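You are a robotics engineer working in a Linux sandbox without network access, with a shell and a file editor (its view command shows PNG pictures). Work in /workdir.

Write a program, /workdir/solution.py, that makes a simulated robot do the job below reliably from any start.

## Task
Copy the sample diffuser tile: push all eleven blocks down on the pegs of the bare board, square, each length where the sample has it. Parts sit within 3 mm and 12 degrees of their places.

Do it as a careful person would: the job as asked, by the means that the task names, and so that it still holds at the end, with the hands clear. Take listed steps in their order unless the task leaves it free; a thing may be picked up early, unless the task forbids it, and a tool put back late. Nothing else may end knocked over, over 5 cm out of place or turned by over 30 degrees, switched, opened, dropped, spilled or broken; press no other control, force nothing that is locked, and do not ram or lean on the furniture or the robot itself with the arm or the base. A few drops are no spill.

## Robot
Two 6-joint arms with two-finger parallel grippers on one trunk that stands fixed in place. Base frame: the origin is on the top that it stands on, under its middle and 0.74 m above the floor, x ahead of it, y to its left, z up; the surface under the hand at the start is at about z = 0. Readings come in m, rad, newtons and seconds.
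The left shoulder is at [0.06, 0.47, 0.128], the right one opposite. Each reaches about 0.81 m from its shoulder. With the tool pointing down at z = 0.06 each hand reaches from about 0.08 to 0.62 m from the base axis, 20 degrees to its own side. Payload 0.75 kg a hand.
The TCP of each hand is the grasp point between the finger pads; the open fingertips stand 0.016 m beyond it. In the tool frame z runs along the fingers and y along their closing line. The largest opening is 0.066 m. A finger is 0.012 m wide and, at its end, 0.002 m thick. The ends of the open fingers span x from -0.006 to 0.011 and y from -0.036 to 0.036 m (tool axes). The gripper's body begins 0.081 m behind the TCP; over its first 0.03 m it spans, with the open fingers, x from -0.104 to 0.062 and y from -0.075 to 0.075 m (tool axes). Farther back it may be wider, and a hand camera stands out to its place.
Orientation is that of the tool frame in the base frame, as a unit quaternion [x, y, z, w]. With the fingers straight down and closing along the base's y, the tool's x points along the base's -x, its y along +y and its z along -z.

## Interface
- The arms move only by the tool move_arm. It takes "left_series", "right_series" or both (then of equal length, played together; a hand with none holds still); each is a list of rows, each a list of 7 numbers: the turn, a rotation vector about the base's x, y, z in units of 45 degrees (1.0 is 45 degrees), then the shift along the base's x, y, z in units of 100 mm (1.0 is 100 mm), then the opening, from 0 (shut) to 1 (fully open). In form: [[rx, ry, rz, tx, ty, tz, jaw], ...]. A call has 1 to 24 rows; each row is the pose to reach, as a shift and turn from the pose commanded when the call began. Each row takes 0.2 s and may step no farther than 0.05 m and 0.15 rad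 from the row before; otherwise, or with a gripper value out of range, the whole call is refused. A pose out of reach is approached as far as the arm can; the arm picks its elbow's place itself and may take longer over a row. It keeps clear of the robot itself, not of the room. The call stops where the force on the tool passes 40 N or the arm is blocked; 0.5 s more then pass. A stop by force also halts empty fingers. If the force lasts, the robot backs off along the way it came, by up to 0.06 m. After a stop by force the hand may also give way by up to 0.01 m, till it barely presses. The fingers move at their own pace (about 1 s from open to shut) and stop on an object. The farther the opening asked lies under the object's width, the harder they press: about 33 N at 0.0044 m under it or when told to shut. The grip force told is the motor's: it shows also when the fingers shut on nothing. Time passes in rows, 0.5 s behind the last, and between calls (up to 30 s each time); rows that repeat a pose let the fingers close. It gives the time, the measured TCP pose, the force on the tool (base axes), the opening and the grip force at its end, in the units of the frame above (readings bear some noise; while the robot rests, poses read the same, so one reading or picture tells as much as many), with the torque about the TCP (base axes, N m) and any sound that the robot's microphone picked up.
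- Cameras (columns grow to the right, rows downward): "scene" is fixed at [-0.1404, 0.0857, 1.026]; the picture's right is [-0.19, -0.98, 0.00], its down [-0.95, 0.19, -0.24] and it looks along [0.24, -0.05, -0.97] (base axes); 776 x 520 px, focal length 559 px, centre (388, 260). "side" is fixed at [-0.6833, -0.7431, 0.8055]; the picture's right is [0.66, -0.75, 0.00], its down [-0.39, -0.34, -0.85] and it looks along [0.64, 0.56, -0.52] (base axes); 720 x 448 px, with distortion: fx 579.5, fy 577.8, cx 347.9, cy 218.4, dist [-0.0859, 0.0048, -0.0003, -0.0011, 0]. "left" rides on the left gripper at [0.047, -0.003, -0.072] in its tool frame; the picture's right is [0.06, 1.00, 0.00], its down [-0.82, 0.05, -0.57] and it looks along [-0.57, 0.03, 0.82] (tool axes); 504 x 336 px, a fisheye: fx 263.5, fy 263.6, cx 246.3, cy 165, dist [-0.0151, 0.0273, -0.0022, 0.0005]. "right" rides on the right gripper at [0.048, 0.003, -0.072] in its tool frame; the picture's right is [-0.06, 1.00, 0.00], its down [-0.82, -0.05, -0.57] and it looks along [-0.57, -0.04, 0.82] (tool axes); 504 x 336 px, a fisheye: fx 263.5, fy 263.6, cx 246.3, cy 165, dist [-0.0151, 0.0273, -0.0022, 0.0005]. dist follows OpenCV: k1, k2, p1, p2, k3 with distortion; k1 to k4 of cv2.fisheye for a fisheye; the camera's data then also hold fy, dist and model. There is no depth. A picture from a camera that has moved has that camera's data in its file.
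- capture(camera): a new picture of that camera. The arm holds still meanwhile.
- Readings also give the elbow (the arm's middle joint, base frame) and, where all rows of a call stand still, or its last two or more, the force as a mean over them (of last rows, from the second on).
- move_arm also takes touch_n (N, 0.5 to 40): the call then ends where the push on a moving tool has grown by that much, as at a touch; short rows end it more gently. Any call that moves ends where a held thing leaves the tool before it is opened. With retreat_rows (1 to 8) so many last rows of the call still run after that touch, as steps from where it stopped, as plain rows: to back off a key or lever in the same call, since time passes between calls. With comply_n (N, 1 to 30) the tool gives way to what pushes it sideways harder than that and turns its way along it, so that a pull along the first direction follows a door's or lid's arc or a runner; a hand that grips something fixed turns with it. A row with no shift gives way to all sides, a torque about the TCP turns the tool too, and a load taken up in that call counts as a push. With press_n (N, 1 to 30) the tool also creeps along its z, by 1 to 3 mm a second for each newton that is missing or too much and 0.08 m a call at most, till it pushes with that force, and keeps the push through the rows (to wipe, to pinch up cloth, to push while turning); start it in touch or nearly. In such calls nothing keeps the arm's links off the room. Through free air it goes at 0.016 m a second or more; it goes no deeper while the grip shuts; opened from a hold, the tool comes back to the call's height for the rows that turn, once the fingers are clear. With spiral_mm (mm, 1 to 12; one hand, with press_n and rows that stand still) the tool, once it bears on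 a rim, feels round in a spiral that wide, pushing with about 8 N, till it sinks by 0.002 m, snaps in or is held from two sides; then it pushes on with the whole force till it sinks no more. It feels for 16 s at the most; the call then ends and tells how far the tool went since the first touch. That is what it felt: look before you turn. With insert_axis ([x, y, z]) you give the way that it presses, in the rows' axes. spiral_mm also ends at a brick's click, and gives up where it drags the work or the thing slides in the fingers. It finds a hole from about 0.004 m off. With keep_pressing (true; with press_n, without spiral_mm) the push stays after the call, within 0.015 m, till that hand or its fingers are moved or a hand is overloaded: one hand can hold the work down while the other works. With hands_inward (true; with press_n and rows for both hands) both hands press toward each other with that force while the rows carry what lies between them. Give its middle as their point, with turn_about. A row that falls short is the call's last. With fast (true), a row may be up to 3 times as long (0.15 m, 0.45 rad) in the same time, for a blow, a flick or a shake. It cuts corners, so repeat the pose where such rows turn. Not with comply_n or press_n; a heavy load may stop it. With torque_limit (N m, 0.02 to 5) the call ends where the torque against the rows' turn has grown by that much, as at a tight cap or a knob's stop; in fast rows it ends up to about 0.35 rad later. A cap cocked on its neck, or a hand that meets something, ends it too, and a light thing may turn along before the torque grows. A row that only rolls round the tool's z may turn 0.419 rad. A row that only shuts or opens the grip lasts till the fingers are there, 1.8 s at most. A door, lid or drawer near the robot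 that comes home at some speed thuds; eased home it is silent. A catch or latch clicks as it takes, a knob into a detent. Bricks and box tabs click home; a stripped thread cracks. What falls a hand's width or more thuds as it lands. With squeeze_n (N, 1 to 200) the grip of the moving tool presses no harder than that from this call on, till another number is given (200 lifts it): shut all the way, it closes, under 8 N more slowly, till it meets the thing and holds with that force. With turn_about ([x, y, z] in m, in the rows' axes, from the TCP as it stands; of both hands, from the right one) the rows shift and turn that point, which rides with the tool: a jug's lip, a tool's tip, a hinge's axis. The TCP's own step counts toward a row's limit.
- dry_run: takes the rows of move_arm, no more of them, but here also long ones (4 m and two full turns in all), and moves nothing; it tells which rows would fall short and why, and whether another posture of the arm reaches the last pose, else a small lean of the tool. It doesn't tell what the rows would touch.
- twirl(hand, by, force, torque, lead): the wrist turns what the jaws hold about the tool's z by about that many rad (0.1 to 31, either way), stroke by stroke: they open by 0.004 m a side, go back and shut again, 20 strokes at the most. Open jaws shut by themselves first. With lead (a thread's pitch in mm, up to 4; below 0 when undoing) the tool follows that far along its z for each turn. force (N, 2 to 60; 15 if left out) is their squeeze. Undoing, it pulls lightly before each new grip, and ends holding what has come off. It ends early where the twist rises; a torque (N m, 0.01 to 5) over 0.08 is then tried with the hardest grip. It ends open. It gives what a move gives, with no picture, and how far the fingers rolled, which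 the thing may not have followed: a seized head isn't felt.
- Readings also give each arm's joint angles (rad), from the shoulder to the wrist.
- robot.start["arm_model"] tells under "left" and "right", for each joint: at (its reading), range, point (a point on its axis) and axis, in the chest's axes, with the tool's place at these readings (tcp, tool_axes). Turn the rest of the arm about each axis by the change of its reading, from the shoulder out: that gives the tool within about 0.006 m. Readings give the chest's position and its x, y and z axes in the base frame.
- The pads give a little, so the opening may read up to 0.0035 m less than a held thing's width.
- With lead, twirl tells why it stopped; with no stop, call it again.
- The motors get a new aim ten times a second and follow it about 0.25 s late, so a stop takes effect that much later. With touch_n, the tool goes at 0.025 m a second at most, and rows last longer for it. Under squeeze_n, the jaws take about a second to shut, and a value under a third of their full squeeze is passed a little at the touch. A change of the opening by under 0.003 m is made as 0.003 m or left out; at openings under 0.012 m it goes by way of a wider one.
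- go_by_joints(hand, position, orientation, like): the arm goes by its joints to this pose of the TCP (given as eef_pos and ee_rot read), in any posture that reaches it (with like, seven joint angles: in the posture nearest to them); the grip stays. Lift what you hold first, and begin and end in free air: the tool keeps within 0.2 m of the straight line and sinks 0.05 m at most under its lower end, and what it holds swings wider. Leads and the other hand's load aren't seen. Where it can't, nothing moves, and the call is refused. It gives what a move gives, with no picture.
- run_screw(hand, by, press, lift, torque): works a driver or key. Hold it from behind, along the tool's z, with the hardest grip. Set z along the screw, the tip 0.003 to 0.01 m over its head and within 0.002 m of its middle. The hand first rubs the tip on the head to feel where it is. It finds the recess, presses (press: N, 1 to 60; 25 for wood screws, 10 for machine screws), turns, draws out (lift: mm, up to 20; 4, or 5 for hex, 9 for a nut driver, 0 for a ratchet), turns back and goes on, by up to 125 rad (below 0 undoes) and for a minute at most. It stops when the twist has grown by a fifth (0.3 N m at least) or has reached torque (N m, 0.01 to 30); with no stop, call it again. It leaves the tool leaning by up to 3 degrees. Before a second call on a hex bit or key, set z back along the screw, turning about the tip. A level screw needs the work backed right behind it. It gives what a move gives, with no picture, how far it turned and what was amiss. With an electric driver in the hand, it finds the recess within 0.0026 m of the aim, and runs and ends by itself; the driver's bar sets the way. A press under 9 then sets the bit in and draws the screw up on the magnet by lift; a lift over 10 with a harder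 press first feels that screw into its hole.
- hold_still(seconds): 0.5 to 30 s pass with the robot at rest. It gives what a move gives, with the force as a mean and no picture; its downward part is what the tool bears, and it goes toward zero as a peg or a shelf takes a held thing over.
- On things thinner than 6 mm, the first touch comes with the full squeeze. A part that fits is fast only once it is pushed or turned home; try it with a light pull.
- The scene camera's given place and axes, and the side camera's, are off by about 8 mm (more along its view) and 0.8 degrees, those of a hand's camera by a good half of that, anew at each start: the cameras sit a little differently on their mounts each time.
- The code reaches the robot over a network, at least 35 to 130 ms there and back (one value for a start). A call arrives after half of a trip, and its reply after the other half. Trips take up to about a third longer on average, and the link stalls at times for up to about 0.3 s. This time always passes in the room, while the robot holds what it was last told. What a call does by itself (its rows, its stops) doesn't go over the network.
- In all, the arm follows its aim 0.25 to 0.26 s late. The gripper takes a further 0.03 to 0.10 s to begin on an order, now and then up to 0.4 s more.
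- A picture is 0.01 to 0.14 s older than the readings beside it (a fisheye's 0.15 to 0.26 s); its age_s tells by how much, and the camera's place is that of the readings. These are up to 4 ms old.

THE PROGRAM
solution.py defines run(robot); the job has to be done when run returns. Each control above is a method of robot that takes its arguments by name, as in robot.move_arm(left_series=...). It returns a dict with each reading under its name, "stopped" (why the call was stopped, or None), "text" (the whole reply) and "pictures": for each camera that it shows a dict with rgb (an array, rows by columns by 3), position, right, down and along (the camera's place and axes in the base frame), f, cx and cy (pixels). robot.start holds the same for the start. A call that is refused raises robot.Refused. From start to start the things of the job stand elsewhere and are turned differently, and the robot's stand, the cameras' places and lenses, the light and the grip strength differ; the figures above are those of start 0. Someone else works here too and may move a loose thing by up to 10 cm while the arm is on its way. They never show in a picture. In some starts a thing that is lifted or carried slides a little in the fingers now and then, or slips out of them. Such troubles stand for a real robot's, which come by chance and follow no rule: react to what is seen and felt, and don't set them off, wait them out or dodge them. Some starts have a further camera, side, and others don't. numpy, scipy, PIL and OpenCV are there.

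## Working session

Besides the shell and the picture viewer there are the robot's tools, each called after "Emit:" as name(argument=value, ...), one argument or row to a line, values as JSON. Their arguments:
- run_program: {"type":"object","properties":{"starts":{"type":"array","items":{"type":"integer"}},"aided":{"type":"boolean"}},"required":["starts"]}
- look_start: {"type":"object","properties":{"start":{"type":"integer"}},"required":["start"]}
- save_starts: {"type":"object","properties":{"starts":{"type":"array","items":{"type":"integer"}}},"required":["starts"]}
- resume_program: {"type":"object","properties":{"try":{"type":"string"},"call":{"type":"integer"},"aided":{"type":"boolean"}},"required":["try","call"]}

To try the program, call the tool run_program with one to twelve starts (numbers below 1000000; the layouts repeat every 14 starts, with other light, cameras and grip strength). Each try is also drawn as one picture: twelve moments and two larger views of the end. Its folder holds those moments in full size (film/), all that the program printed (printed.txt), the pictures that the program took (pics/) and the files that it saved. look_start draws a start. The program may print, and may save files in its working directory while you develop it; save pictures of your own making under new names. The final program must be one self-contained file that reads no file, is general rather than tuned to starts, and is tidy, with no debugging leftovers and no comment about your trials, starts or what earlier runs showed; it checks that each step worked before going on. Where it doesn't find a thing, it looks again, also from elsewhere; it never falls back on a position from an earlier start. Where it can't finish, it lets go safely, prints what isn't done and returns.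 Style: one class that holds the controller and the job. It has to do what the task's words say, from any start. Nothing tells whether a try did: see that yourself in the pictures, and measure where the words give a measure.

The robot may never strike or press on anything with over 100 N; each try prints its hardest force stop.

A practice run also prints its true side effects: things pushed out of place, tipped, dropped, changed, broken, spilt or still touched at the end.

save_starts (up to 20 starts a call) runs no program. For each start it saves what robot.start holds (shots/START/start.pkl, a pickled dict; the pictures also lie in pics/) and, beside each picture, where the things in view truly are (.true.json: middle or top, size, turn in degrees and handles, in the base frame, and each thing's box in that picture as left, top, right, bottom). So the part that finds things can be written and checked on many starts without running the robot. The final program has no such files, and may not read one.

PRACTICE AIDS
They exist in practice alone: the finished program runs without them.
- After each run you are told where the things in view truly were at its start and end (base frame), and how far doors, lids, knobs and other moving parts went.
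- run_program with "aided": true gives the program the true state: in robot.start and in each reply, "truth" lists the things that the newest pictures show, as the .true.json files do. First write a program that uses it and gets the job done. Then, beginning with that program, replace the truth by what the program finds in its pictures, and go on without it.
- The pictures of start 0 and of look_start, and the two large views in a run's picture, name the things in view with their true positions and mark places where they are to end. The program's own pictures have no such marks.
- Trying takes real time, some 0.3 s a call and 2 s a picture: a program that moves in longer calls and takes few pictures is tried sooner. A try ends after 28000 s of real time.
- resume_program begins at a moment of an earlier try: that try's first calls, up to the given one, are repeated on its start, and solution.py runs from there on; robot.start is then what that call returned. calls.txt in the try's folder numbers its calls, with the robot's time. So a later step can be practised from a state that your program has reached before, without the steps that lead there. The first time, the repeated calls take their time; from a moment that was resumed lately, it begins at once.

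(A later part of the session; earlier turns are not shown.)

```bash
cd /workdir && sed -n 420,830p final.py
```

```text
def calibrate_mount(pictures, mount, opening):
    """The hand camera's true pose in the tool frame, from where the dark fingers appear."""
    brightest = np.max([picture['rgb'].max(2) for picture in pictures], 0).astype(np.float32)
    light = np.log(cv2.GaussianBlur(brightest, (0, 0), 0.7) + 10)
    places = np.r_[2:16, 24:30] / 8 + 1 / 16
    points, ahead = (apply(invert(mount), np.concatenate([finger_line(opening, side, places + lead)
                                                          for side in (1, -1)])) for lead in (0, 0.01))
    along = project(pictures[0], ahead) - project(pictures[0], points)
    outward = along[:, ::-1] * (1, -1) / np.linalg.norm(along, axis=1, keepdims=True)
    outward[:len(places)] *= -1
    best = np.zeros(3)
    for step, span in ((0.002, 5), (0.0005, 2), (0.0001, 1)):
        shifts = best + step * grid(*[np.arange(-9, 10)] * 3).reshape(-1, 3)
        spots = project(pictures[0], points + shifts[:, None])
        contrast = sample(light, spots + span * outward) - sample(light, spots - span * outward)
        best = shifts[np.clip(contrast, -0.8, 0.8).mean(1).argmax()]
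    return mount @ pose(-best)


# ------------------------------------------------------------------------------- finding things by colour

def votes(view, kind, points):
    """Near 1 where points show this paint, near -1 where they show the table, else (or unseen) near 0."""
    paint = sum(view.paint[part] for part in BLENDS.get(kind, [kind]))
    return sample(paint - view.paint['table'], pixels(view, points))


def footprints(view, kind, size, known, most, step=0.002):
    """Scores (2 at best) and poses of the likeliest places, off the known bodies, for a box like this."""
    half = np.array(size[:2]) / 2
    soft = 0.003 + 0.08 * half.min()
    feet = grid(*[np.arange(low - 0.1, high + 0.1, step) for low, high in TABLE], [0.0])[:, :, 0]
    levels = size[2] * np.linspace(0.05, 0.95, 2 + int(size[2] / 0.03))
    filled = np.min([votes(view, kind, feet + level * UP) for level in levels], 0)
    reach = int((np.hypot(*half) + 3 * soft) / step)
    window = grid(*[step * np.arange(-reach, reach + 1)] * 2)
    period = np.pi / 2 if size[0] == size[1] else np.pi
    yaws = np.arange(-period / 2, period / 2, soft / half.max() * 0.8)
    scores = []
    for yaw in yaws:
        beyond = (np.abs(window @ on_table(0, 0, yaw)[:2, :2]) - half).max(-1) / soft
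        core, ring = np.clip(-beyond, 0, 1) * (beyond > -4), np.clip(beyond, 0, 1) * (beyond < 2.6)
        inner, outer = (cv2.filter2D(filled, -1, np.float32(part / part.sum())) for part in (core, ring))
        scores.append(inner - outer - 0.5 * np.abs(inner + outer))
    scores = np.array(scores)
    best, found = np.where(vacant(feet, known, 0.6 * half.min()), scores.max(0), np.float32(-2)), []
    for _ in range(most):
        i, j = np.unravel_index(best.argmax(), best.shape)
        found.append((best[i, j], on_table(*feet[i, j, :2], yaws[scores[:, i, j].argmax()])))
        cv2.circle(best, (int(j), int(i)), int(1.6 * half.min() / step), -2, -1)
    return found


def rim_votes(view, body, inset, motions=np.eye(4)):
    """Votes for a ring of columns just within a body's sides (beyond them for a negative inset)."""
    size = body.high - body.low - (2 * inset, 2 * inset, 0)
    feet = grid(*[np.linspace(-s / 2, s / 2, 3 + int(s / 0.04)) for s in size[:2]], [0.0])[:, :, 0]
    feet = np.concatenate([feet[0], feet[-1], feet[1:-1, 0], feet[1:-1, -1]])
    ends = [apply(motions @ body.T, feet + part * size[2] * UP) for part in (0.1, 0.9)]
    return np.minimum(*[votes(view, body.kind, points) for points in ends])


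def best_slide(view, bodies, shift, turn=0):
    """The slide over the table, within this shift and turn, that best matches the bodies' colours."""
    steps = np.arange(-shift, shift + 1e-4, 0.003)
    changes = grid(steps, steps, [0], [0], [0], np.arange(-turn, turn + 1, 5) * DEGREE).reshape(-1, 6)
    motions = shifted(np.eye(4), changes, middle(bodies[0]))
    score = -2 * ((changes[:, :2] / shift) ** 2).sum(1)
    for body in bodies:
        score += rim_votes(view, body, 0.004, motions).sum(1) - rim_votes(view, body, -0.005, motions).sum(1)
    return motions[score.argmax()]


def read_tile(views, T):
    """The block on each cell of a tile at pose T that explains the pictures best, and how well."""
    kinds = list(LENGTH)
    plate, depths, paints = box('beige', PLATE, T), [], []
    probes = apply(T, grid(*[np.arange(-0.09, 0.09, 0.008)] * 2, np.arange(0.01, 0.13, 0.022)).reshape(-1, 3))
    for view in views:
        eye = view.T[:3, 3]
        depths.append([[hits(block(kind, T @ pose(cell)), eye, probes - eye) for kind in kinds] for cell in CELLS]
                      + [[hits(plate, eye, probes - eye)] * len(kinds)])
        paints.append([sample(view.paint[kind], pixels(view, probes)) for kind in kinds + ['table']])
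    depths, paints = np.concatenate(depths, -1), np.concatenate(paints, -1)
    gain = paints[:-1] - paints[-1]

    def merit(choice):
        depth = depths[np.arange(len(choice)), choice]
        seen = gain[choice[depth.argmin(0)], np.arange(depth.shape[1])]
        return (seen - 0.3 * paints.sum(0))[np.isfinite(depth.min(0))].sum()

    choice = np.zeros(len(CELLS) + 1, int)
    for cell in list(range(len(CELLS)))[::-1] * 3:
        trials = [np.where(np.arange(len(choice)) == cell, k, choice) for k in range(len(kinds))]
        choice = max(trials, key=merit)
    blocks = [block(kinds[k], T @ pose(cell)) for k, cell in zip(choice, CELLS)]
    return merit(choice) - merit(0 * choice), [plate] + blocks


def find_sample(view, known):
    """The plate and the blocks of the finished tile."""
    tiles = []
    for (_, T), turn in itertools.product(footprints(view, 'kit', PLATE, known, 2, 0.004), (0, np.pi / 2)):
        T = on_table(*T[:2, 3], wrapped(yaw_of(T) + turn, np.pi))
        tile = [box('beige', PLATE, best_slide(view, [box('kit', PLATE, T)], 0.045, 20) @ T)]
        for _ in range(2):
            tile = read_tile([view], tile[0].T)[1]
            edges = fit(view, tile, [(tile, middle(tile[0]), spread(0.01, yaw=8))])
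        tiles.append((read_tile([view], tile[0].T)[0] * share(edges.found) ** 2, tile))
    return max(tiles, key=lambda pair: pair[0])[1]


def peg_shade(view, board):
    """For each cell, how much the picture varies where a peg would stand."""
    ring = PEG_RADIUS * grid([-1.3, -0.6, 0, 0.6, 1.3], [-1.3, -0.6, 0, 0.6, 1.3], [0, 1, 2]).reshape(-1, 3)
    spots = pixels(view, apply(board.T, CELLS[:, None] + ring))
    light, clear = np.log(sample(view.rgb, spots) + 10), sample(view.clear, spots).min(1)
    return np.where(clear > 0.9, light.std(1).sum(1), 0.2)


def hole_shade(view, body):
    """How much darker the middle of a block's top is than the wood about it; 0 if it isn't in plain view."""
    angles = np.arange(12) * np.pi / 6
    rings = np.c_[np.cos(angles), np.sin(angles), 0 * angles] * [[[0.0028]], [[0.006]]] + body.high[2] * UP
    points, eye = apply(body.T, rings.reshape(-1, 3)), view.T[:3, 3]
    spots, to_eye = pixels(view, points), eye - points.mean(0)
    if to_eye @ body.T[:3, 2] < 0.35 * np.linalg.norm(to_eye) or sample(view.clear, spots).min() < 0.9:
        return 0
    inner, outer = np.log(sample(view.rgb, spots) + 10).mean(1).reshape(2, -1)
    return np.median((outer + np.roll(outer, 6)) / 2 - inner)


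def find_sign(view, pattern, known):
    """The steps of a stair that encloses the sign which shows this pattern; none if it isn't seen."""
    def best_of(places, yaws, patches):
        scores = []
        for yaw in yaws:
            cells = zip(pattern, apply(on_table(0, 0, yaw), (CELLS[:, None, :2] + patches) @ SIGN_FACE + SIGN_MIDDLE))
            scores.append(np.mean([votes(view, kind, places[:, None] + cell) for kind, cell in cells], (0, 2)))
        turn, place = np.unravel_index(np.argmax(scores), np.shape(scores))
        return scores[turn][place], places[place], yaws[turn]

    places = grid(*[np.arange(low, high, 0.008) for low, high in TABLE], [0.0]).reshape(-1, 3)
    score, place, yaw = best_of(places[vacant(places, known, 0.06)], np.arange(-60, 61, 8) * DEGREE, np.zeros((1, 2)))
    steps, patches = np.arange(-0.036, 0.037, 0.003), grid(*[np.linspace(-0.015, 0.015, 4)] * 2).reshape(-1, 2)
    places, yaws = place + grid(steps, steps, [0]).reshape(-1, 3), yaw + np.arange(-20, 21, 2) * DEGREE
    _, place, yaw = best_of(places, yaws, patches)
    return [box('card', (depth, SIGN_WIDTH, height), on_table(*place[:2], yaw) @ pose((x, 0, 0)))
            for x, depth, height in SIGN_STEPS if score > 0.35]


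def find_carton(views, known):
    """A box that encloses the carton, closely if its edges are seen; none if no view shows it."""
    score, T, view = max(((*footprints(view, 'card', CARTON, known, 1, 0.005)[0], view) for view in views),
                         key=lambda result: result[0])
    carton = box('beige', CARTON, T)
    fit(view, [carton], [([carton], middle(carton), spread(0.01, yaw=4))])
    T, pad = (carton.T, 0.006) if carton.seen > 0.6 and view is views[0] else (T, 0.02)
    return [box('card', np.add(CARTON, (2 * pad, 2 * pad, pad)), T)] * int(score > 0.4)


# ------------------------------------------------------------------------------- measuring things by edges

def outline(body, view, spacing):
    """Points on the edges and peg feet that face the camera: body frame, direction, peg number or -1."""
    eye, focal = apply(invert(body.T), [view.T[:3, 3]])[0], view.picture['f']
    bounds, rows = np.array([body.low, body.high]), [np.zeros((0, 7))]
    for k, a, b in itertools.product(range(3), (0, 1), (0, 1)):
        i, j = (k + 1) % 3, (k + 2) % 3
        if (eye[i] > bounds[a, i]) == a or (eye[j] > bounds[b, j]) == b:
            ends = bounds.copy()
            ends[:, i], ends[:, j] = bounds[a, i], bounds[b, j]
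            rays = (ends - eye) / np.linalg.norm(ends - eye, axis=1, keepdims=True)
            count = int(focal * np.linalg.norm(rays[0] - rays[1]) / spacing)
            points = ends[0] + np.outer(np.arange(count) + 0.5, ends[1] - ends[0]) / max(count, 1)
            rows.append(np.c_[points, np.tile([*np.eye(3)[k], -1], (count, 1))])
    for peg in body.pegs:
        to_eye = eye - CELLS[peg]
        radius = focal * PEG_RADIUS / np.linalg.norm(to_eye)
        if radius > 3.5:
            arc = np.arctan2(to_eye[1], to_eye[0]) + np.linspace(-1.4, 1.4, int(3 * radius / spacing) + 2)
            out = np.c_[np.cos(arc), np.sin(arc), 0 * arc]
            rows.append(np.c_[CELLS[peg] + PEG_RADIUS * out, np.cross(UP, out), np.full(len(arc), peg)])
    rows = np.concatenate(rows)
    return rows[:, :3], rows[:, 3:6], rows[:, 6].astype(int)


def find_edges(view, bodies, reach):
    """For points on the visible edges of the bodies: the likeliest places across them, within reach."""
    eye = view.T[:3, 3]
    parts = [outline(body, view, 3.0 if reach < 5 else 5.0) for body in bodies]
    owner = np.concatenate([np.full(len(part[0]), i) for i, part in enumerate(parts)])
    local, along, peg = (np.concatenate(column) for column in zip(*parts))
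    poses = np.array([body.T for body in bodies])[owner]
    points = apply(poses, local[:, None])[:, 0]
    along = (poses[:, :3, :3] @ along[..., None])[..., 0]
    spots = pixels(view, points)
    seen = sample(view.clear, spots) > 0.9
    seen[seen] = in_sight(view, points[seen], bodies)
    owner, local, along, peg, points, spots = (a[seen] for a in (owner, local, along, peg, points, spots))

    tangent = pixels(view, points + 1e-4 * along) - spots
    tangent /= np.linalg.norm(tangent, axis=1, keepdims=True) + 1e-12
    normal = tangent[:, ::-1] * (1, -1)
    offsets = np.arange(-reach - 1, reach + 1.01, 0.5)
    line = spots[:, None] + offsets[:, None] * normal[:, None]
    profile = sum(sample(view.rgb, line + k * tangent[:, None]) for k in (-1, 0, 1)) / 3
    line, light = line[:, 2:-2], profile[:, 1:-1].mean(2)
    slope = np.linalg.norm(profile[:, 2:] - profile[:, :-2], axis=2)
    before, here, after = slope[:, :-2], slope[:, 1:-1], slope[:, 2:]
    peak = (here > before) & (here >= after)
    place = offsets[2:-2] + 0.25 * (before - after) / np.where(peak, before - 2 * here + after, -1)
    strength = here ** 2 / (light[:, 1:-1] + 10)
    weight = peak * (strength > 0.09) * strength / (strength + 0.5) * sample(view.clear, line)
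    weight[peg >= 0] *= (light[:, 2:] < light[:, :-2])[peg >= 0]

    # An edge counts for more where the paints on its two sides are those that the map predicts.
    across = np.cross(along, points - eye)
    across *= np.linalg.norm(points - eye, axis=1, keepdims=True) / view.picture['f'] / (
        np.linalg.norm(across, axis=1, keepdims=True) + 1e-12)
    across *= np.sign(((pixels(view, points + across) - spots) * normal).sum(1, keepdims=True))
    kinds = np.array([body.kind for body in bodies])
    for side in (-2.5, 2.5):
        depth = np.array([hits(body, eye, points + side * across - eye) for body in bodies])
        on_body = np.isfinite(depth.min(0))
        expected = np.where(on_body, kinds[depth.argmin(0)], kinds[owner])
        for kind in set(kinds):
            these = (expected == kind) & (peg < 0)
            match, *alike = (sample(view.paint[paint], line[these] + side * normal[these, None])
                             for paint in [kind] + MISTAKEN[kind])
            weight[these] *= np.where(on_body[these, None], np.clip(2 * match + 0.6 * sum(alike), 0.05, 1),
                                      1 - 0.8 * match)
    best = np.argsort(-weight, 1)[:, :4]
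    return Record(owner=owner, local=local, peg=peg, spots=spots, normal=normal,
                  place=np.take_along_axis(place, best, 1), weight=np.take_along_axis(weight, best, 1))


def fit(view, bodies, groups, reaches=(12, 6, 3, 2)):
    """Move groups of bodies, or the camera, till the bodies' edges lie on those in the picture.

    A group is its members (None for the camera), the point that it turns about, and how far it is
    expected to shift and turn. Returns the edge points, marked by whether an edge was found on them, and
    notes with each body what share of its points that holds for.
    """
    first = [body.T for body in bodies], view.T
    change = np.zeros((len(groups), 6))
    prior = np.concatenate([1 / np.maximum(spread, 1e-7) ** 2 for _, _, spread in groups])
    members = [None if group is None else [bodies.index(body) for body in group] for group, _, _ in groups]
    for reach in reaches:
        edges = find_edges(view, bodies, reach)
        for blur in np.geomspace(0.6 * reach, max(0.45, 0.17 * reach), 4):
            points = apply(np.array([body.T for body in bodies])[edges.owner], edges.local[:, None])[:, 0]
            moved = [((pixels(view, points + step) - edges.spots) * edges.normal).sum(1)
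                     for step in np.r_[np.zeros((1, 3)), 1e-5 * np.eye(3)]]
            slope = (np.stack(moved[1:], 1) - moved[0][:, None]) / 1e-5
            J = np.concatenate([np.c_[slope, np.cross(points - pivot, slope)]
                                * (-1 if group is None else np.isin(edges.owner, group)[:, None])
                                for group, (_, pivot, _) in zip(members, groups)], 1)
            miss = edges.place - moved[0][:, None]
            belief = edges.weight * np.exp(-0.5 * (miss / blur) ** 2)
            total = belief.sum(1)
            weighted = J.T * total / (total + 0.08) / (2 * blur) ** 2
            pull = weighted @ ((belief * miss).sum(1) / (total + 1e-9)) - prior * change.ravel()
            change += np.linalg.solve(weighted @ J + np.diag(prior), pull).reshape(-1, 6)
            poses, view.T = list(first[0]), first[1]
            for group, (_, pivot, _), step in zip(members, groups, change):
                motion = shifted(np.eye(4), step, pivot)
                if group is None:
                    view.T = motion @ view.T
                for i in group or ():
                    poses[i] = motion @ poses[i]
            for body, T in zip(bodies, poses):
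                body.T = T
    edges.found = total > 0.06
    for i, body in enumerate(bodies):
        body.seen = edges.found[edges.owner == i].sum() / max((edges.owner == i).sum(), 16)
    return edges


def edge_field(view, bodies):
    """Which way the edges run that these bodies don't explain, as vectors of twice the angle."""
    fresh = view.clear.copy()
    for spot in find_edges(view, bodies, 2).spots:
        cv2.circle(fresh, np.int32(spot + 0.5), 2, 0, -1)
    dx, dy = (cv2.Sobel(np.log(view.rgb + 10), -1, *order) for order in ((1, 0), (0, 1)))
    field = np.dstack([(dy * dy - dx * dx).sum(2), -2 * (dx * dy).sum(2)])
    field *= fresh[..., None] / (np.linalg.norm(field, axis=2, keepdims=True) + 0.1)
    return cv2.GaussianBlur(field, (0, 0), 3)


def find_tumbled(view, kind, tile, loose, scenery):
    """The best fit, near the camera, for a block that rests at any slant on the table or on the tile."""
    eye, solid, half = view.T[:3, 3], tile + loose, np.array([SIDE, SIDE, LENGTH[kind]]) / 2
    sides = np.array([side for side in itertools.product((-1, 0, 1), repeat=3) if side.count(0) == 1])
    places = grid(*[np.arange(low, high, 0.005) for low, high in TABLE], [SIDE / 2]).reshape(-1, 3)
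    places[:, 2] += relief(tile, 0.01)(places)
    places = places[(np.linalg.norm(places - eye, axis=1) < 0.4) & vacant(places, loose, 0.008)]
    places = places[(votes(view, kind, places[:, None] + 0.007 * sides).mean(1) > 0.4)
                    & np.isinf([hits(body, eye, places - eye) for body in scenery]).all(0)]
    if not len(places):
        return None

    field, turns, scores = edge_field(view, solid), Rotation.random(1000, 0).as_matrix(), []
    lines = half * (sides[:, None] + (sides == 0)[:, None] * np.linspace(-0.7, 0.7, 3)[:, None])
    for R in turns:
        spots = pixels(view, places[:, None, None] + lines @ R.T)
        run = spots[:, :, -1] - spots[:, :, 0]
        length = np.linalg.norm(run, axis=2) + 1e-6
        doubled = np.dstack([run[..., 0] ** 2 - run[..., 1] ** 2, 2 * run[..., 0] * run[..., 1]])
        facing = (((eye - places) @ R)[:, None] * sides > half).any(2)
        along = (sample(field, spots).mean(2) * doubled).sum(2) / length
        scores.append((along * facing).sum(1) / (length * facing).sum(1))

    scores, found, height_at = np.array(scores), [], relief(solid, 0)
    for count in (16, 10, 6, 4, 4):
        near = np.linalg.norm(places - places[scores.max(0).argmax()], axis=1) < 0.025
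        for n in np.argsort(-scores[:, near].max(1))[:count]:
            body = block(kind, frame(turns[n].T, places[near][scores[n, near].argmax()]) @ pose(-half[2] * UP))
            for reaches in ((8, 4), (3, 2)):
                edges = fit(view, solid + [body], [([body], middle(body), spread(0.005, 0.01, 10, 10))], reaches)
            if middle(body)[2] > height_at(middle(body)) and (edges.owner == len(solid)).sum() > 40:
                body.T, body.tumbled = max(body.T, other_end(body), key=lambda T: T[2, 2]), True
                found.append(body)
        scores[:, near] = -1
    return max(found, key=lambda body: body.seen, default=None)


def share(found):
    return found.sum() / max(len(found), 30)


def spread(shift=0.0, rise=0.0, tilt=0.0, yaw=0.0):
    return np.array([shift, shift, rise, tilt * DEGREE, tilt * DEGREE, yaw * DEGREE])


# --------------------------------------------------------------------------------------------- the robot

class TileBuilder:
    """The controller of both arms and the job. A step that fails raises RuntimeError and is tried anew."""

    def __init__(self, robot):
        self.robot = robot
        self.arms = [self.make_arm('left', 1), self.make_arm('right', -1)]
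        self.take_readings(robot.start)
        self.scene = Record(T=camera_pose(robot.start['pictures']['scene']), white=None)
        self.board = None
        self.pattern, self.seated = {}, {}  # by cell: the length that belongs there, the block that is there
        self.loose, self.sample, self.sign, self.carton = [], [], [], []

    def make_arm(self, name, side):
        start = self.robot.start
        model, chest = start['arm_model'][name], frame(start['chest axes'], start['chest position'])
        at, limits, points, axes = (np.array(model[key])[JOINTS] for key in ('at', 'range', 'point', 'axis'))
        home = chest @ frame(model['tool_axes'], model['tcp'])
        mount = invert(home) @ camera_pose(start['pictures'][name])
        return Record(name=name, side=side, at=at, limits=limits, points=apply(chest, points), home=home,
                      axes=axes @ chest[:3, :3].T / np.linalg.norm(axes, axis=1, keepdims=True),
                      told_mount=mount, mount=None, white=None, jaw=1.0, held=None, grip=None,
                      aim=at, friction=np.c_[SAG, PLAY], sightings=[], tried=[],
                      doubt=np.array([np.diag([0.008 ** 2, (0.3 * play) ** 2]) for play in PLAY]))

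    # ----------------------------------------------------------------------------------------- moving

    def take_readings(self, reply):
        for arm in self.arms:
            arm.q = np.array(reply[arm.name + '_joint angles'])[JOINTS]
            arm.opening = reply[arm.name + '_gripper_width']
            arm.force = np.array(reply[arm.name + '_contact_force'])

    def misreading(self, arm, q):
        """The errors of the joints and of the arm's place near these readings, as the pictures have shown."""
        if not arm.sightings:
            return np.zeros(9)
        places, errors = (np.array(column) for column in zip(*arm.sightings))
        apart = (((np.array([q, places[-1]])[:, None] - places) * (1, 1, 1, 1, 1, 0.3)) ** 2).sum(2)
        weights = 1 / (apart + 0.2 ** 2) ** 2
        here, latest = weights @ errors / weights.sum(1, keepdims=True)
        return here + (errors[-1] - latest) * np.exp(-apart[0, -1] / 0.4 ** 2)

    def tool(self, arm):
        """Where the tool truly is."""
        return corrected(arm, arm.q, self.misreading(arm, arm.q))[0]

    def rows(self, arm, aims):
        poses = forward(arm, np.vstack([arm.aim, aims]))[0]
        change = gap(poses[1:], poses[0])
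        for before, turn in zip(change[:, 3:], change[1:, 3:]):
            if before @ turn < -2:  # past half a turn: keep counting the same way round
                turn *= 1 - 2 * np.pi / np.linalg.norm(turn)
        rows = np.c_[change[:, 3:] / (np.pi / 4), 10 * change[:, :3], np.full(len(change), arm.jaw)]
        return {arm.name + '_series': rows.tolist()}

    def play(self, arm, aims, **options):
        """Command a series of joint aims. Returns whether the series ran to its end."""
        poses = forward(arm, np.vstack([arm.aim, aims]))[0]
        counts = 1 + (strides(gap(poses[1:], poses[:-1])) / 1.4).astype(int)
        aims = np.concatenate([np.linspace(a, b, n + 1)[1:] for a, b, n in zip([arm.aim, *aims], aims, counts)])
        for first in range(0, len(aims), 24):
            reply = self.robot.move_arm(**self.rows(arm, aims[first:first + 24]), **options)
            self.take_readings(reply)
            arm.aim = aims[first:first + 24][-1]
            short = 'out of reach' in reply['text']
            whole = not (short or reply['stopped'])
            arm.tried += arm.tried[-1:] * (2 * short)
            if options or not whole:
                self.reset_aim(arm)
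            if arm.held and arm.opening < 0.8 * SIDE:
                arm.held, arm.jaw = None, OPENING / FULL_OPENING
                raise RuntimeError('the block slipped out of the hand')
            if not whole:
```

```bash
cd /workdir && sed -n 830,1230p final.py
```

```text
            if not whole:
                return False
        return True

    def reset_aim(self, arm):
        """Command a known pose that keeps the arm where it is, for the rows that follow to count from."""
        for arm.aim in (arm.q + arm.friction[:, 0], arm.q):
            T = forward(arm, arm.aim[None])[0][0]
            try:
                return self.take_readings(self.robot.go_by_joints(
                    hand=arm.name, position=T[:3, 3].tolist(), like=np.insert(arm.aim, 2, 0).tolist(),
                    orientation=Rotation.from_matrix(T[:3, :3]).as_quat().tolist()))
            except self.robot.Refused:
                arm.doubt[:, 0, 0] += PLAY ** 2

    def follow(self, arm, path, free=True):
        """Take the joint readings along a path, aiming beyond it by the lag that friction causes."""
        lag, way, aims = arm.aim - arm.q, np.zeros(6), []
        for step, q in zip(np.diff(np.vstack([arm.q, path]), axis=0), path):
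            moving = np.minimum(np.abs(step) / 0.001, 1)
            way += moving * (np.sign(step) - way)
            lag = lag + moving * (arm.friction[:, 0] + np.sign(step) * arm.friction[:, 1] - lag)
            aims.append(q + lag)
        arm.doubt[:, 0, 0] += (0.01 * np.linalg.norm(path[-1] - arm.q)) ** 2 + (0.2 * SCATTER) ** 2
        if not self.play(arm, np.array(aims + aims[-1:])):
            raise RuntimeError(f'the {arm.name} arm was stopped on its way')
        for j in np.flatnonzero((np.abs(way) > 0.9) & (free and np.linalg.norm(arm.force) < 10)):
            h = np.array([1, way[j]])
            gain = arm.doubt[j] @ h / (h @ arm.doubt[j] @ h + SCATTER[j] ** 2)
            arm.friction[j] += gain * (arm.aim[j] - arm.q[j] - h @ arm.friction[j])
            arm.doubt[j] -= np.outer(gain, h @ arm.doubt[j])
        arm.friction = np.clip(arm.friction, np.c_[SAG - 0.02, 0.4 * PLAY], np.c_[SAG + 0.02, 2 * PLAY])

    def readings_for(self, arm, poses, give=0.06):
        """The joint readings that put the true tool at these poses, in steps as short as rows.

        A pose that would stretch the arm too far is drawn toward the shoulder, by so much at most.
        """
        q, path = arm.q, []
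        for T in np.repeat(in_steps(np.concatenate([self.tool(arm)[None], poses])), 2, axis=0):
            error = self.misreading(arm, q)
            for distance in np.arange(0, give, 0.004):
                joints, reached = inverse(arm, drawn_in(arm, pose([-error[6:]]) @ T, distance), q + error[:6], 0)
                if reached[0] and joints[0, 2] > 0.3:
                    break
            else:
                raise RuntimeError(f'the way is out of reach of the {arm.name} arm')
            q = joints[0] - error[:6]
            path.append(q)
        return np.array(path[1::2])

    def glide(self, arm, *poses):
        self.follow(arm, self.readings_for(arm, np.array(poses)))

    def nudge(self, arm, goal, point, slack, free=True):
        """A small move toward a tool pose, by just those joints that gain more than their scatter costs.

        The slack tells what errors matter, in the turn and in the place of the given point.
        """
        T, J = corrected(arm, arm.q, self.misreading(arm, arm.q))
        lever, wanted = point - T[:3, 3], gap(goal, T)
        J[:3] += np.cross(J[3:].T, lever).T
        wanted[:3] += np.cross(wanted[3:], lever)
        J, wanted = J / slack[:, None], wanted / slack
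        steps = []
        for used in itertools.product((0, 1), repeat=6):
            step = np.linalg.lstsq(J * used, wanted, rcond=None)[0]
            steps.append((((J @ step - wanted) ** 2).sum() + ((J * used * SCATTER) ** 2).sum(), step))
        step = min(steps[1:], key=lambda pair: pair[0])[1]
        step /= max(1, np.abs(step).max() / 0.25)
        count = 1 + int(np.abs(step).max() / 0.04)
        self.follow(arm, arm.q + np.outer(np.arange(1, count + 1) / count, step), free)

    def set_opening(self, arm, opening):
        arm.jaw = opening / FULL_OPENING
        self.play(arm, np.array([arm.aim] * 3))

    def bodies(self):
        return self.tile() + self.loose + self.scenery()

    def scenery(self):
        return self.sample + self.sign + self.carton

    def tile(self):
        return [self.board, *self.seated.values()] if self.board else []

    def route(self, arm, start, goal, load=None, without=None):
        """Tool poses from start to goal that pass round the robot and low over all else, with a load."""
        ends = inverse(arm, np.array([start, goal]))[0]
        points = gripper_points(FULL_OPENING)
        if load is not None:
            points = np.concatenate([points, load - SLIDE * start[2, :3]])
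        along, way = np.linspace(0, 1, 41)[:, None], goal[:3, 3] - start[:3, 3]
        poses = forward(arm, ends[0] + along * (ends[1] - ends[0]))[0]
        poses[:, :3, 3] = start[:3, 3] + along * way
        bulges = grid([0, 0.03, 0.06, 0.1], np.arange(-0.09, 0.1, 0.03), [0]).reshape(-1, 3)
        choices = pose(bulges[:, None] * np.sin(np.pi * along)) @ poses
        crowding = (np.maximum(0.07 - room(arm, choices, points), 0) ** 3).mean(1)
        poses = choices[(crowding + 1e-3 * (bulges ** 2).sum(1)).argmin()]
        places = apply(poses, points)
        lack = (relief([b for b in self.bodies() if b is not without], 0.018)(places) - places[..., 2]).max(1)
        needed = maximum_filter1d(poses[:, 2, 3] + lack + CLEARANCE, 5)
        height = np.maximum(poses[:, 2, 3], needed)
        poses[:, 2, 3] = np.minimum(np.maximum.accumulate(height), np.maximum.accumulate(height[::-1])[::-1])
        return np.concatenate([poses, [goal]])

    def travel(self, arm, goal):
        load = apply(arm.grip @ invert(arm.held.T), corners(arm.held)) if arm.held else None
        self.glide(arm, *self.route(arm, self.tool(arm), goal, load))

    def make_way(self, arm=None):
        """Park the arms other than this one."""
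        for other in self.arms:
            if other is not arm and np.linalg.norm(gap(rest_pose(other), self.tool(other))[:3]) > 0.05:
                self.travel(other, rest_pose(other))

    # ---------------------------------------------------------------------------------------- looking

    def capture(self, camera):
        return self.robot.capture(camera=camera)['pictures'][camera]

    def locate(self, view, doubt, reaches, slide):
        """Fit the camera and the map to a picture; if they match badly, begin again from the best slide."""
        tile, bodies = self.tile(), self.tile() + self.loose
        groups = [([body], middle(body), spread(0.0002, yaw=1)) for body in tile[1:]]
        groups += [([body], middle(body), spread(0.003, 0.003 * body.tumbled, 4 * body.tumbled, 4))
                   for body in self.loose]
        groups += [(tile, middle(self.board), spread(0.001, yaw=0.4)), (None, view.T[:3, 3], doubt)]
        before, camera, best = [body.T for body in bodies], view.T, None
        for wide in (False, True):
            for body, T in zip(bodies, before):
                body.T = T
            view.T = camera
            if wide:
                view.T = invert(best_slide(view, bodies, slide)) @ camera
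            edges = fit(view, bodies, groups, (16, 10, 6, 3, 2) if wide else reaches)
            if best is None or share(edges.found) > share(best[0].found) + 0.05:
                best = edges, view.T, [(body.T, body.seen) for body in bodies]
            if share(edges.found) > 0.85:
                break
        view.edges, view.T, results = best
        view.match = share(view.edges.found)
        view.tile_match = share(view.edges.found[view.edges.owner < len(tile)])
        for body, old, (new, body.seen) in zip(bodies, before, results):
            body.T = new if view.match > 0.45 and (body.seen > 0.55 or body in tile) else old
        for cell, body in self.seated.items():
            body.T = on_table(*apply(self.board.T, CELLS)[cell, :2], yaw_of(body.T)) @ pose(PLATE[2] * UP)

    def hand_view(self, arm):
        """A hand camera's view, without the fingers."""
        picture = self.capture(arm.name)
        if arm.mount is None:
            arm.mount = calibrate_mount([picture, self.robot.start['pictures'][arm.name]], arm.told_mount,
                                        arm.opening)
        view = make_view(picture, self.tool(arm) @ arm.mount, arm.white)
        arm.white = view.white
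        for side in (1, -1):
            line = finger_line(arm.opening, side, np.arange(0, len(FINGER) - 0.9, 0.25))
            cover(view, project(picture, apply(invert(arm.mount), line)))
        return view

    def look(self, arm):
        """Take a hand picture. It corrects the hand's pose, the map and the hold on the block."""
        whole = self.hand_view(arm)
        view = Record(**vars(whole))
        if arm.held:
            arm.held.T = self.tool(arm) @ arm.grip
            spots = pixels(view, apply(arm.held.T, outline(arm.held, view, 8)[0]))
            cover(view, cv2.convexHull(np.float32(spots))[:, 0])
        moved = np.linalg.norm(arm.q - arm.sightings[-1][0]) if arm.sightings else 1
        doubt = min(1, 0.15 + 2 * moved) * spread(0.01, 0.008, 2.5, 2.5)
        self.locate(view, doubt, (16, 10, 6, 3, 2) if moved > 0.1 else (6, 3, 2), 0.02 if arm.sightings else 0.06)
        view.q = arm.q
        if view.match > 0.45:
            self.note_sighting(arm, view)
        if arm.held:
            self.measure_hold(arm, whole)
        return view

    def note_sighting(self, arm, view):
        """Note the likeliest errors that put the hand camera where a view has it."""
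        error = np.zeros(9)
        for _ in range(4):
            T, J = corrected(arm, view.q, error)
            J = np.c_[J, np.eye(6, 3)] * MISREADING
            error = MISREADING * (np.linalg.pinv(J) @ (gap(view.T @ invert(arm.mount), T) + J @ (error / MISREADING)))
        arm.sightings = [old for old in arm.sightings if np.linalg.norm(old[0] - view.q) > 0.1] + [(view.q, error)]

    def measure_hold(self, arm, view):
        """Find how the held block sits between the pads, also after it has slid or swung."""
        view.T, to_tool = arm.mount, invert(self.tool(arm))
        behind = [Record(**{**vars(other), 'T': to_tool @ other.T}) for other in self.tile() + self.loose]
        body, before = block(arm.held.kind, None), between_pads(arm.grip)
        freedom = np.r_[0.002, 0.0004, 0.002, np.array([0.5, 3, 0.5]) * DEGREE]

        def refit(start, others, reaches):
            body.T = start
            found = fit(view, others + [body], [([body], PAD * UP, freedom)], reaches).found.sum()
            moved = np.linalg.norm(corners(body) - corners(block(body.kind, before)), axis=1).mean()
            return Record(merit=body.seen - 6 * min(moved, 0.03), seen=body.seen, found=found, grip=body.T)

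        best = refit(before, behind, (5, 3, 2))
        if best.seen < 0.8:
            slides = grid([-0.005, 0, 0.005], [0], np.arange(-0.008, 0.017, 0.004), [0],
                          np.arange(-30, 31, 10) * DEGREE, [0]).reshape(-1, 6)
            other = max((refit(start, [], (10, 5, 2)) for start in shifted(before, slides, PAD * UP)),
                        key=lambda result: result.merit)
            other = refit(between_pads(other.grip), behind, (5, 3, 2))
            best = other if other.merit > best.merit + 0.05 and other.found > best.found + 10 else best
        arm.held.seen, arm.grip = best.seen, best.grip if best.seen > 0.5 else before

    def overviews(self):
        """Views of the whole table: the scene camera's with the arms out of the way, then each hand's."""
        self.make_way()
        view = make_view(self.capture('scene'), self.scene.T, self.scene.white)
        self.scene.white = view.white
        yield view
        for arm in self.arms:
            self.make_way(arm)
            self.travel(arm, pose((0.2, 0.12 * arm.side, 0.27)) @ DOWN)
            yield self.hand_view(arm)

    def take_stock(self, view):
        """Strike blocks off the map where a picture shows bare table, and add those that it shows anew."""
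        self.loose = [body for body in self.loose if body.tumbled or rim_votes(view, body, 0.006).mean() > -0.3]
        self.add_flat(view, False, 0.8)
        if self.pattern:
            self.add_flat(view, True, 0.8)
            for kind in self.lacking():
                body = find_tumbled(view, kind, self.tile(), self.loose, self.scenery())
                if body and body.seen > 0.8:
                    self.add(view, body)
            self.add_flat(view, True, 0.65)
        self.add_flat(view, False, 0.6)

    def add_flat(self, view, lying, needed):
        """Add lacking blocks that stand or lie on the table, if so much of their outline is seen."""
        found = []
        for kind in self.lacking():
            size = (LENGTH[kind], SIDE, SIDE) if lying else (SIDE, SIDE, LENGTH[kind])
            attitudes = QUARTERS[:1 + (LENGTH[kind] < SIDE)] @ laid(kind) if lying else QUARTERS[:1]
            found += [(score, block(kind, T @ attitude)) for score, T in footprints(view, kind, size, self.bodies(), 6)
                      for attitude in attitudes if score > 0.7]
        for _, body in sorted(found, key=lambda pair: -pair[0]):
            if (body.kind in self.lacking() and vacant(middle(body), self.bodies(), 0.014)
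                    and in_sight(view, middle(body), self.scenery())):
                fit(view, self.tile() + self.loose + [body], [([body], middle(body), spread(0.004, yaw=15))],
                    (8, 4, 2, 2))
                if body.seen > needed and rim_votes(view, body, 0.005).mean() > 0.3:
                    self.add(view, body)

    def add(self, view, body):
        body.doubtful = np.linalg.norm(middle(body) - view.T[:3, 3]) > 0.25
        body.hole_unknown = not standing(body)
        self.loose.append(body)

    def lacking(self):
        """The lengths of which fewer blocks are known than the sample has."""
        known = [body.kind for body in self.loose + list(self.seated.values()) + [arm.held for arm in self.arms]
                 if body]
        return [kind for kind in LENGTH if known.count(kind) < list(self.pattern.values()).count(kind)
                or not self.pattern]

    def search(self):
        """Look from close by for blocks that are lacking: on the board, then all over the table."""
        for station, arm in itertools.product((None, *STATIONS), self.arms[::-1]):
            if self.lacking():
                self.take_stock(self.view_from(arm, *station) if station else self.view_board(arm))

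    def view_from(self, arm, place, yaw, lean):
        """A hand's view from a place on its own side."""
        self.make_way(arm)
        place = pose(np.multiply(place, (1, arm.side, 1)), yaw * arm.side * DEGREE * UP)
        self.travel(arm, place @ pose(rotation=(0, -lean * DEGREE, 0)) @ DOWN)
        return self.look(arm)

    def view_board(self, arm):
        """A hand's view of the board and, behind it, of the sample."""
        self.make_way(arm)
        self.travel(arm, pose(self.board.T[:3, 3] + (-0.01, 0.03 * arm.side, 0.2), (0, 12 * DEGREE, 0)) @ DOWN)
        view = self.look(arm)
        if view.match < 0.45:
            raise RuntimeError('the hand does not see the board')
        return view

    def map_scenery(self, views):
        """Map the sign from the first of the views that shows it, and the carton from the best."""
        known, pattern = [self.board] + self.sample, [body.kind for body in self.sample[1:]]
        self.sign = next(filter(None, (find_sign(view, pattern, known) for view in views)), [])
        self.carton = find_carton(views, known + self.sign)
        self.loose = [body for body in self.loose if vacant(middle(body), self.scenery(), 0)]

    def survey(self):
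        """Map the board, the blocks and the things about them, and read the sample."""
        for overview in self.overviews():
            score, T = footprints(overview, 'beige', PLATE, [], 1, 0.003)[0]
            if score > 0.6:
                break
        else:
            raise RuntimeError('the bare board is not to be seen')
        self.board, self.loose, self.sign, self.carton = box('beige', PLATE, T), [], [], []
        fit(overview, [self.board], [([self.board], middle(self.board), spread(0.005, yaw=5))])
        self.sample = find_sample(overview, [self.board])
        self.map_scenery([overview])
        self.take_stock(overview)

        self.board.pegs = list(range(len(CELLS)))
        views, shade = [], np.zeros(len(CELLS))
        for arm in self.arms:
            views.append(self.view_board(arm))
            shade += peg_shade(views[-1], self.board)
        self.board.pegs.remove(shade.argmin())
        self.centre_map(views, overview)
        self.map_scenery([overview] + [self.view_from(arm, *AHEAD) for arm in self.arms[::-1]])

        for view in [overview] + views:
            fit(view, self.sample, [(None, middle(self.sample[0]), spread(0.005, 0.002, 0.3, 2))])
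        kinds = [body.kind for body in read_tile([overview] + views, self.sample[0].T)[1][1:]]
        if LENGTH[kinds[shade.argmin()]] > LENGTH[kinds[::-1][shade.argmin()]]:
            kinds.reverse()
        self.pattern = {cell: kinds[cell] for cell in self.board.pegs}

    def centre_map(self, views, overview):
        """Shift the map, which the scene camera drew, to where the hands place it on average."""
        errors = [gap(forward(arm, view.q[None])[0][0], view.T @ invert(arm.mount))[:3]
                  for arm, view in zip(self.arms, views)]
        shift = pose(np.mean(errors, 0) * (1, 1, 0))
        for thing in self.bodies() + views + [overview, self.scene]:
            thing.T = shift @ thing.T
        for arm, view in zip(self.arms, views):
            self.note_sighting(arm, view)

    def find_board(self, view):
        """Find the board in an overview, also if it has been moved. Tells whether it is seen."""
        tile, before = self.tile(), self.board.T

        def match():
            return share(fit(view, tile, [(tile, middle(self.board), spread(0.01, yaw=8))]).found), self.board.T

        results = [match()]
        if results[0][0] < 0.75:
            for _, T in [(0, before)] + footprints(view, 'kit', PLATE, self.scenery(), 2, 0.004):
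                self.move_tile(on_table(*T[:2, 3], yaw_of(before) + wrapped(yaw_of(T) - yaw_of(before))))
                self.move_tile(best_slide(view, tile, 0.036, 25) @ self.board.T)
                results.append(match())
        best, T = max(results, key=lambda pair: pair[0])
        self.move_tile(T if best > 0.55 else before)
        if np.linalg.norm(gap(self.board.T, before)[:3]) > 0.01:
            for arm in self.arms:  # the later sightings may have taken the board's move for the hand's
                del arm.sightings[1:]
        return best > 0.55

    def move_tile(self, T):
        motion = T @ invert(self.board.T)
        for body in self.tile():
            body.T = motion @ body.T

    # --------------------------------------------------------------------------------------- planning

    def rate(self, arm, poses, others, margin, lift):
        """What speaks against each tool pose; infinite if it is out of reach or too near to something."""
        gripper, costs = gripper_points(OPENING), np.full(poses.shape[:-2], np.inf)
        points = apply(poses, gripper)
        clear = (points[..., 2] - relief(others, margin)(points)).min(-1) > 0.002
        if clear.any():
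            poses, points = poses[clear], points[clear]
            q, reached = inverse(arm, poses)
            high, reached_high = inverse(arm, raised(poses, lift), q)
            spare = (points[..., 2] - relief(others, margin + 0.008)(points)).min(1)
            near_card = (points[..., 2] < relief(self.sign + self.carton, 0.025)(points)).any(1)
            own = np.minimum(*[room(arm, raised(poses, height), gripper) for height in (0, lift)])
            stretched = np.maximum(0.8 - np.minimum(q[:, 2], high[:, 2]), 0)
            cramped = np.maximum(np.maximum(q[:, 2] - 2.45, 0.6 - np.minimum(q[:, 4], high[:, 4])), 0)
            tries = sum(strides(gap(poses, T)) < 0.8 for T in arm.tried)
            cost = (4 * stretched + 10 * cramped + 100 * np.maximum(0.055 - own, 0) + 4 * near_card
                    + 200 * np.clip(0.008 - spare, 0, 0.01) + 0.2 * np.abs(q[:, 5]) + 3 * tries)
            usable = reached & reached_high & (stretched < 0.45) & (cramped < 0.3) & (own > 0) & (tries < 3)
            costs[clear] = np.where(usable, cost, np.inf)
        return costs

    def hover(self):
        """How high over its place a block has to be brought to clear the pegs and the seated blocks."""
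        return max([LENGTH[body.kind] for body in self.seated.values()] + [PEG_HEIGHT]) + CLEARANCE + SLIDE

    def others(self, body):
        return [other for other in self.bodies() if other is not body]

    def moves(self, body, targets, leans, seating):
        """For each target pose of a block, the ways to get it there, cheapest first."""
        lift = self.hover() if seating else 0.06
        sets, set_costs = holds_on(body.kind, leans)
        shorts, tips = np.transpose(LOOSER[:1] if seating else LOOSER)
        holds = sets[:, :, None] @ pose(PAD * UP, np.outer(tips, (DEGREE, 0, 0))) @ pose(np.outer(-PAD - shorts, UP))
        pick_margin, margin = (0.005, 0.001) if seating else (0.002, 0.01)
        ways, others = [[] for _ in targets], self.others(body)
        for arm in self.arms:
            picks = self.rate(arm, unrolled(body) @ holds, others, pick_margin, 0.07) + 400 * shorts + abs(tips) / 4
            picks, looser = picks.min(2) + set_costs[:, None], picks.argmin(2)
            for k in picks.min(1).argsort()[:min(np.isfinite(picks).any(1).sum(), 9)]:
                ends = targets[:, None] @ sets[k]
                costs = picks[k, :, None] + self.rate(arm, ends, others, margin, lift)[:, None]
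```

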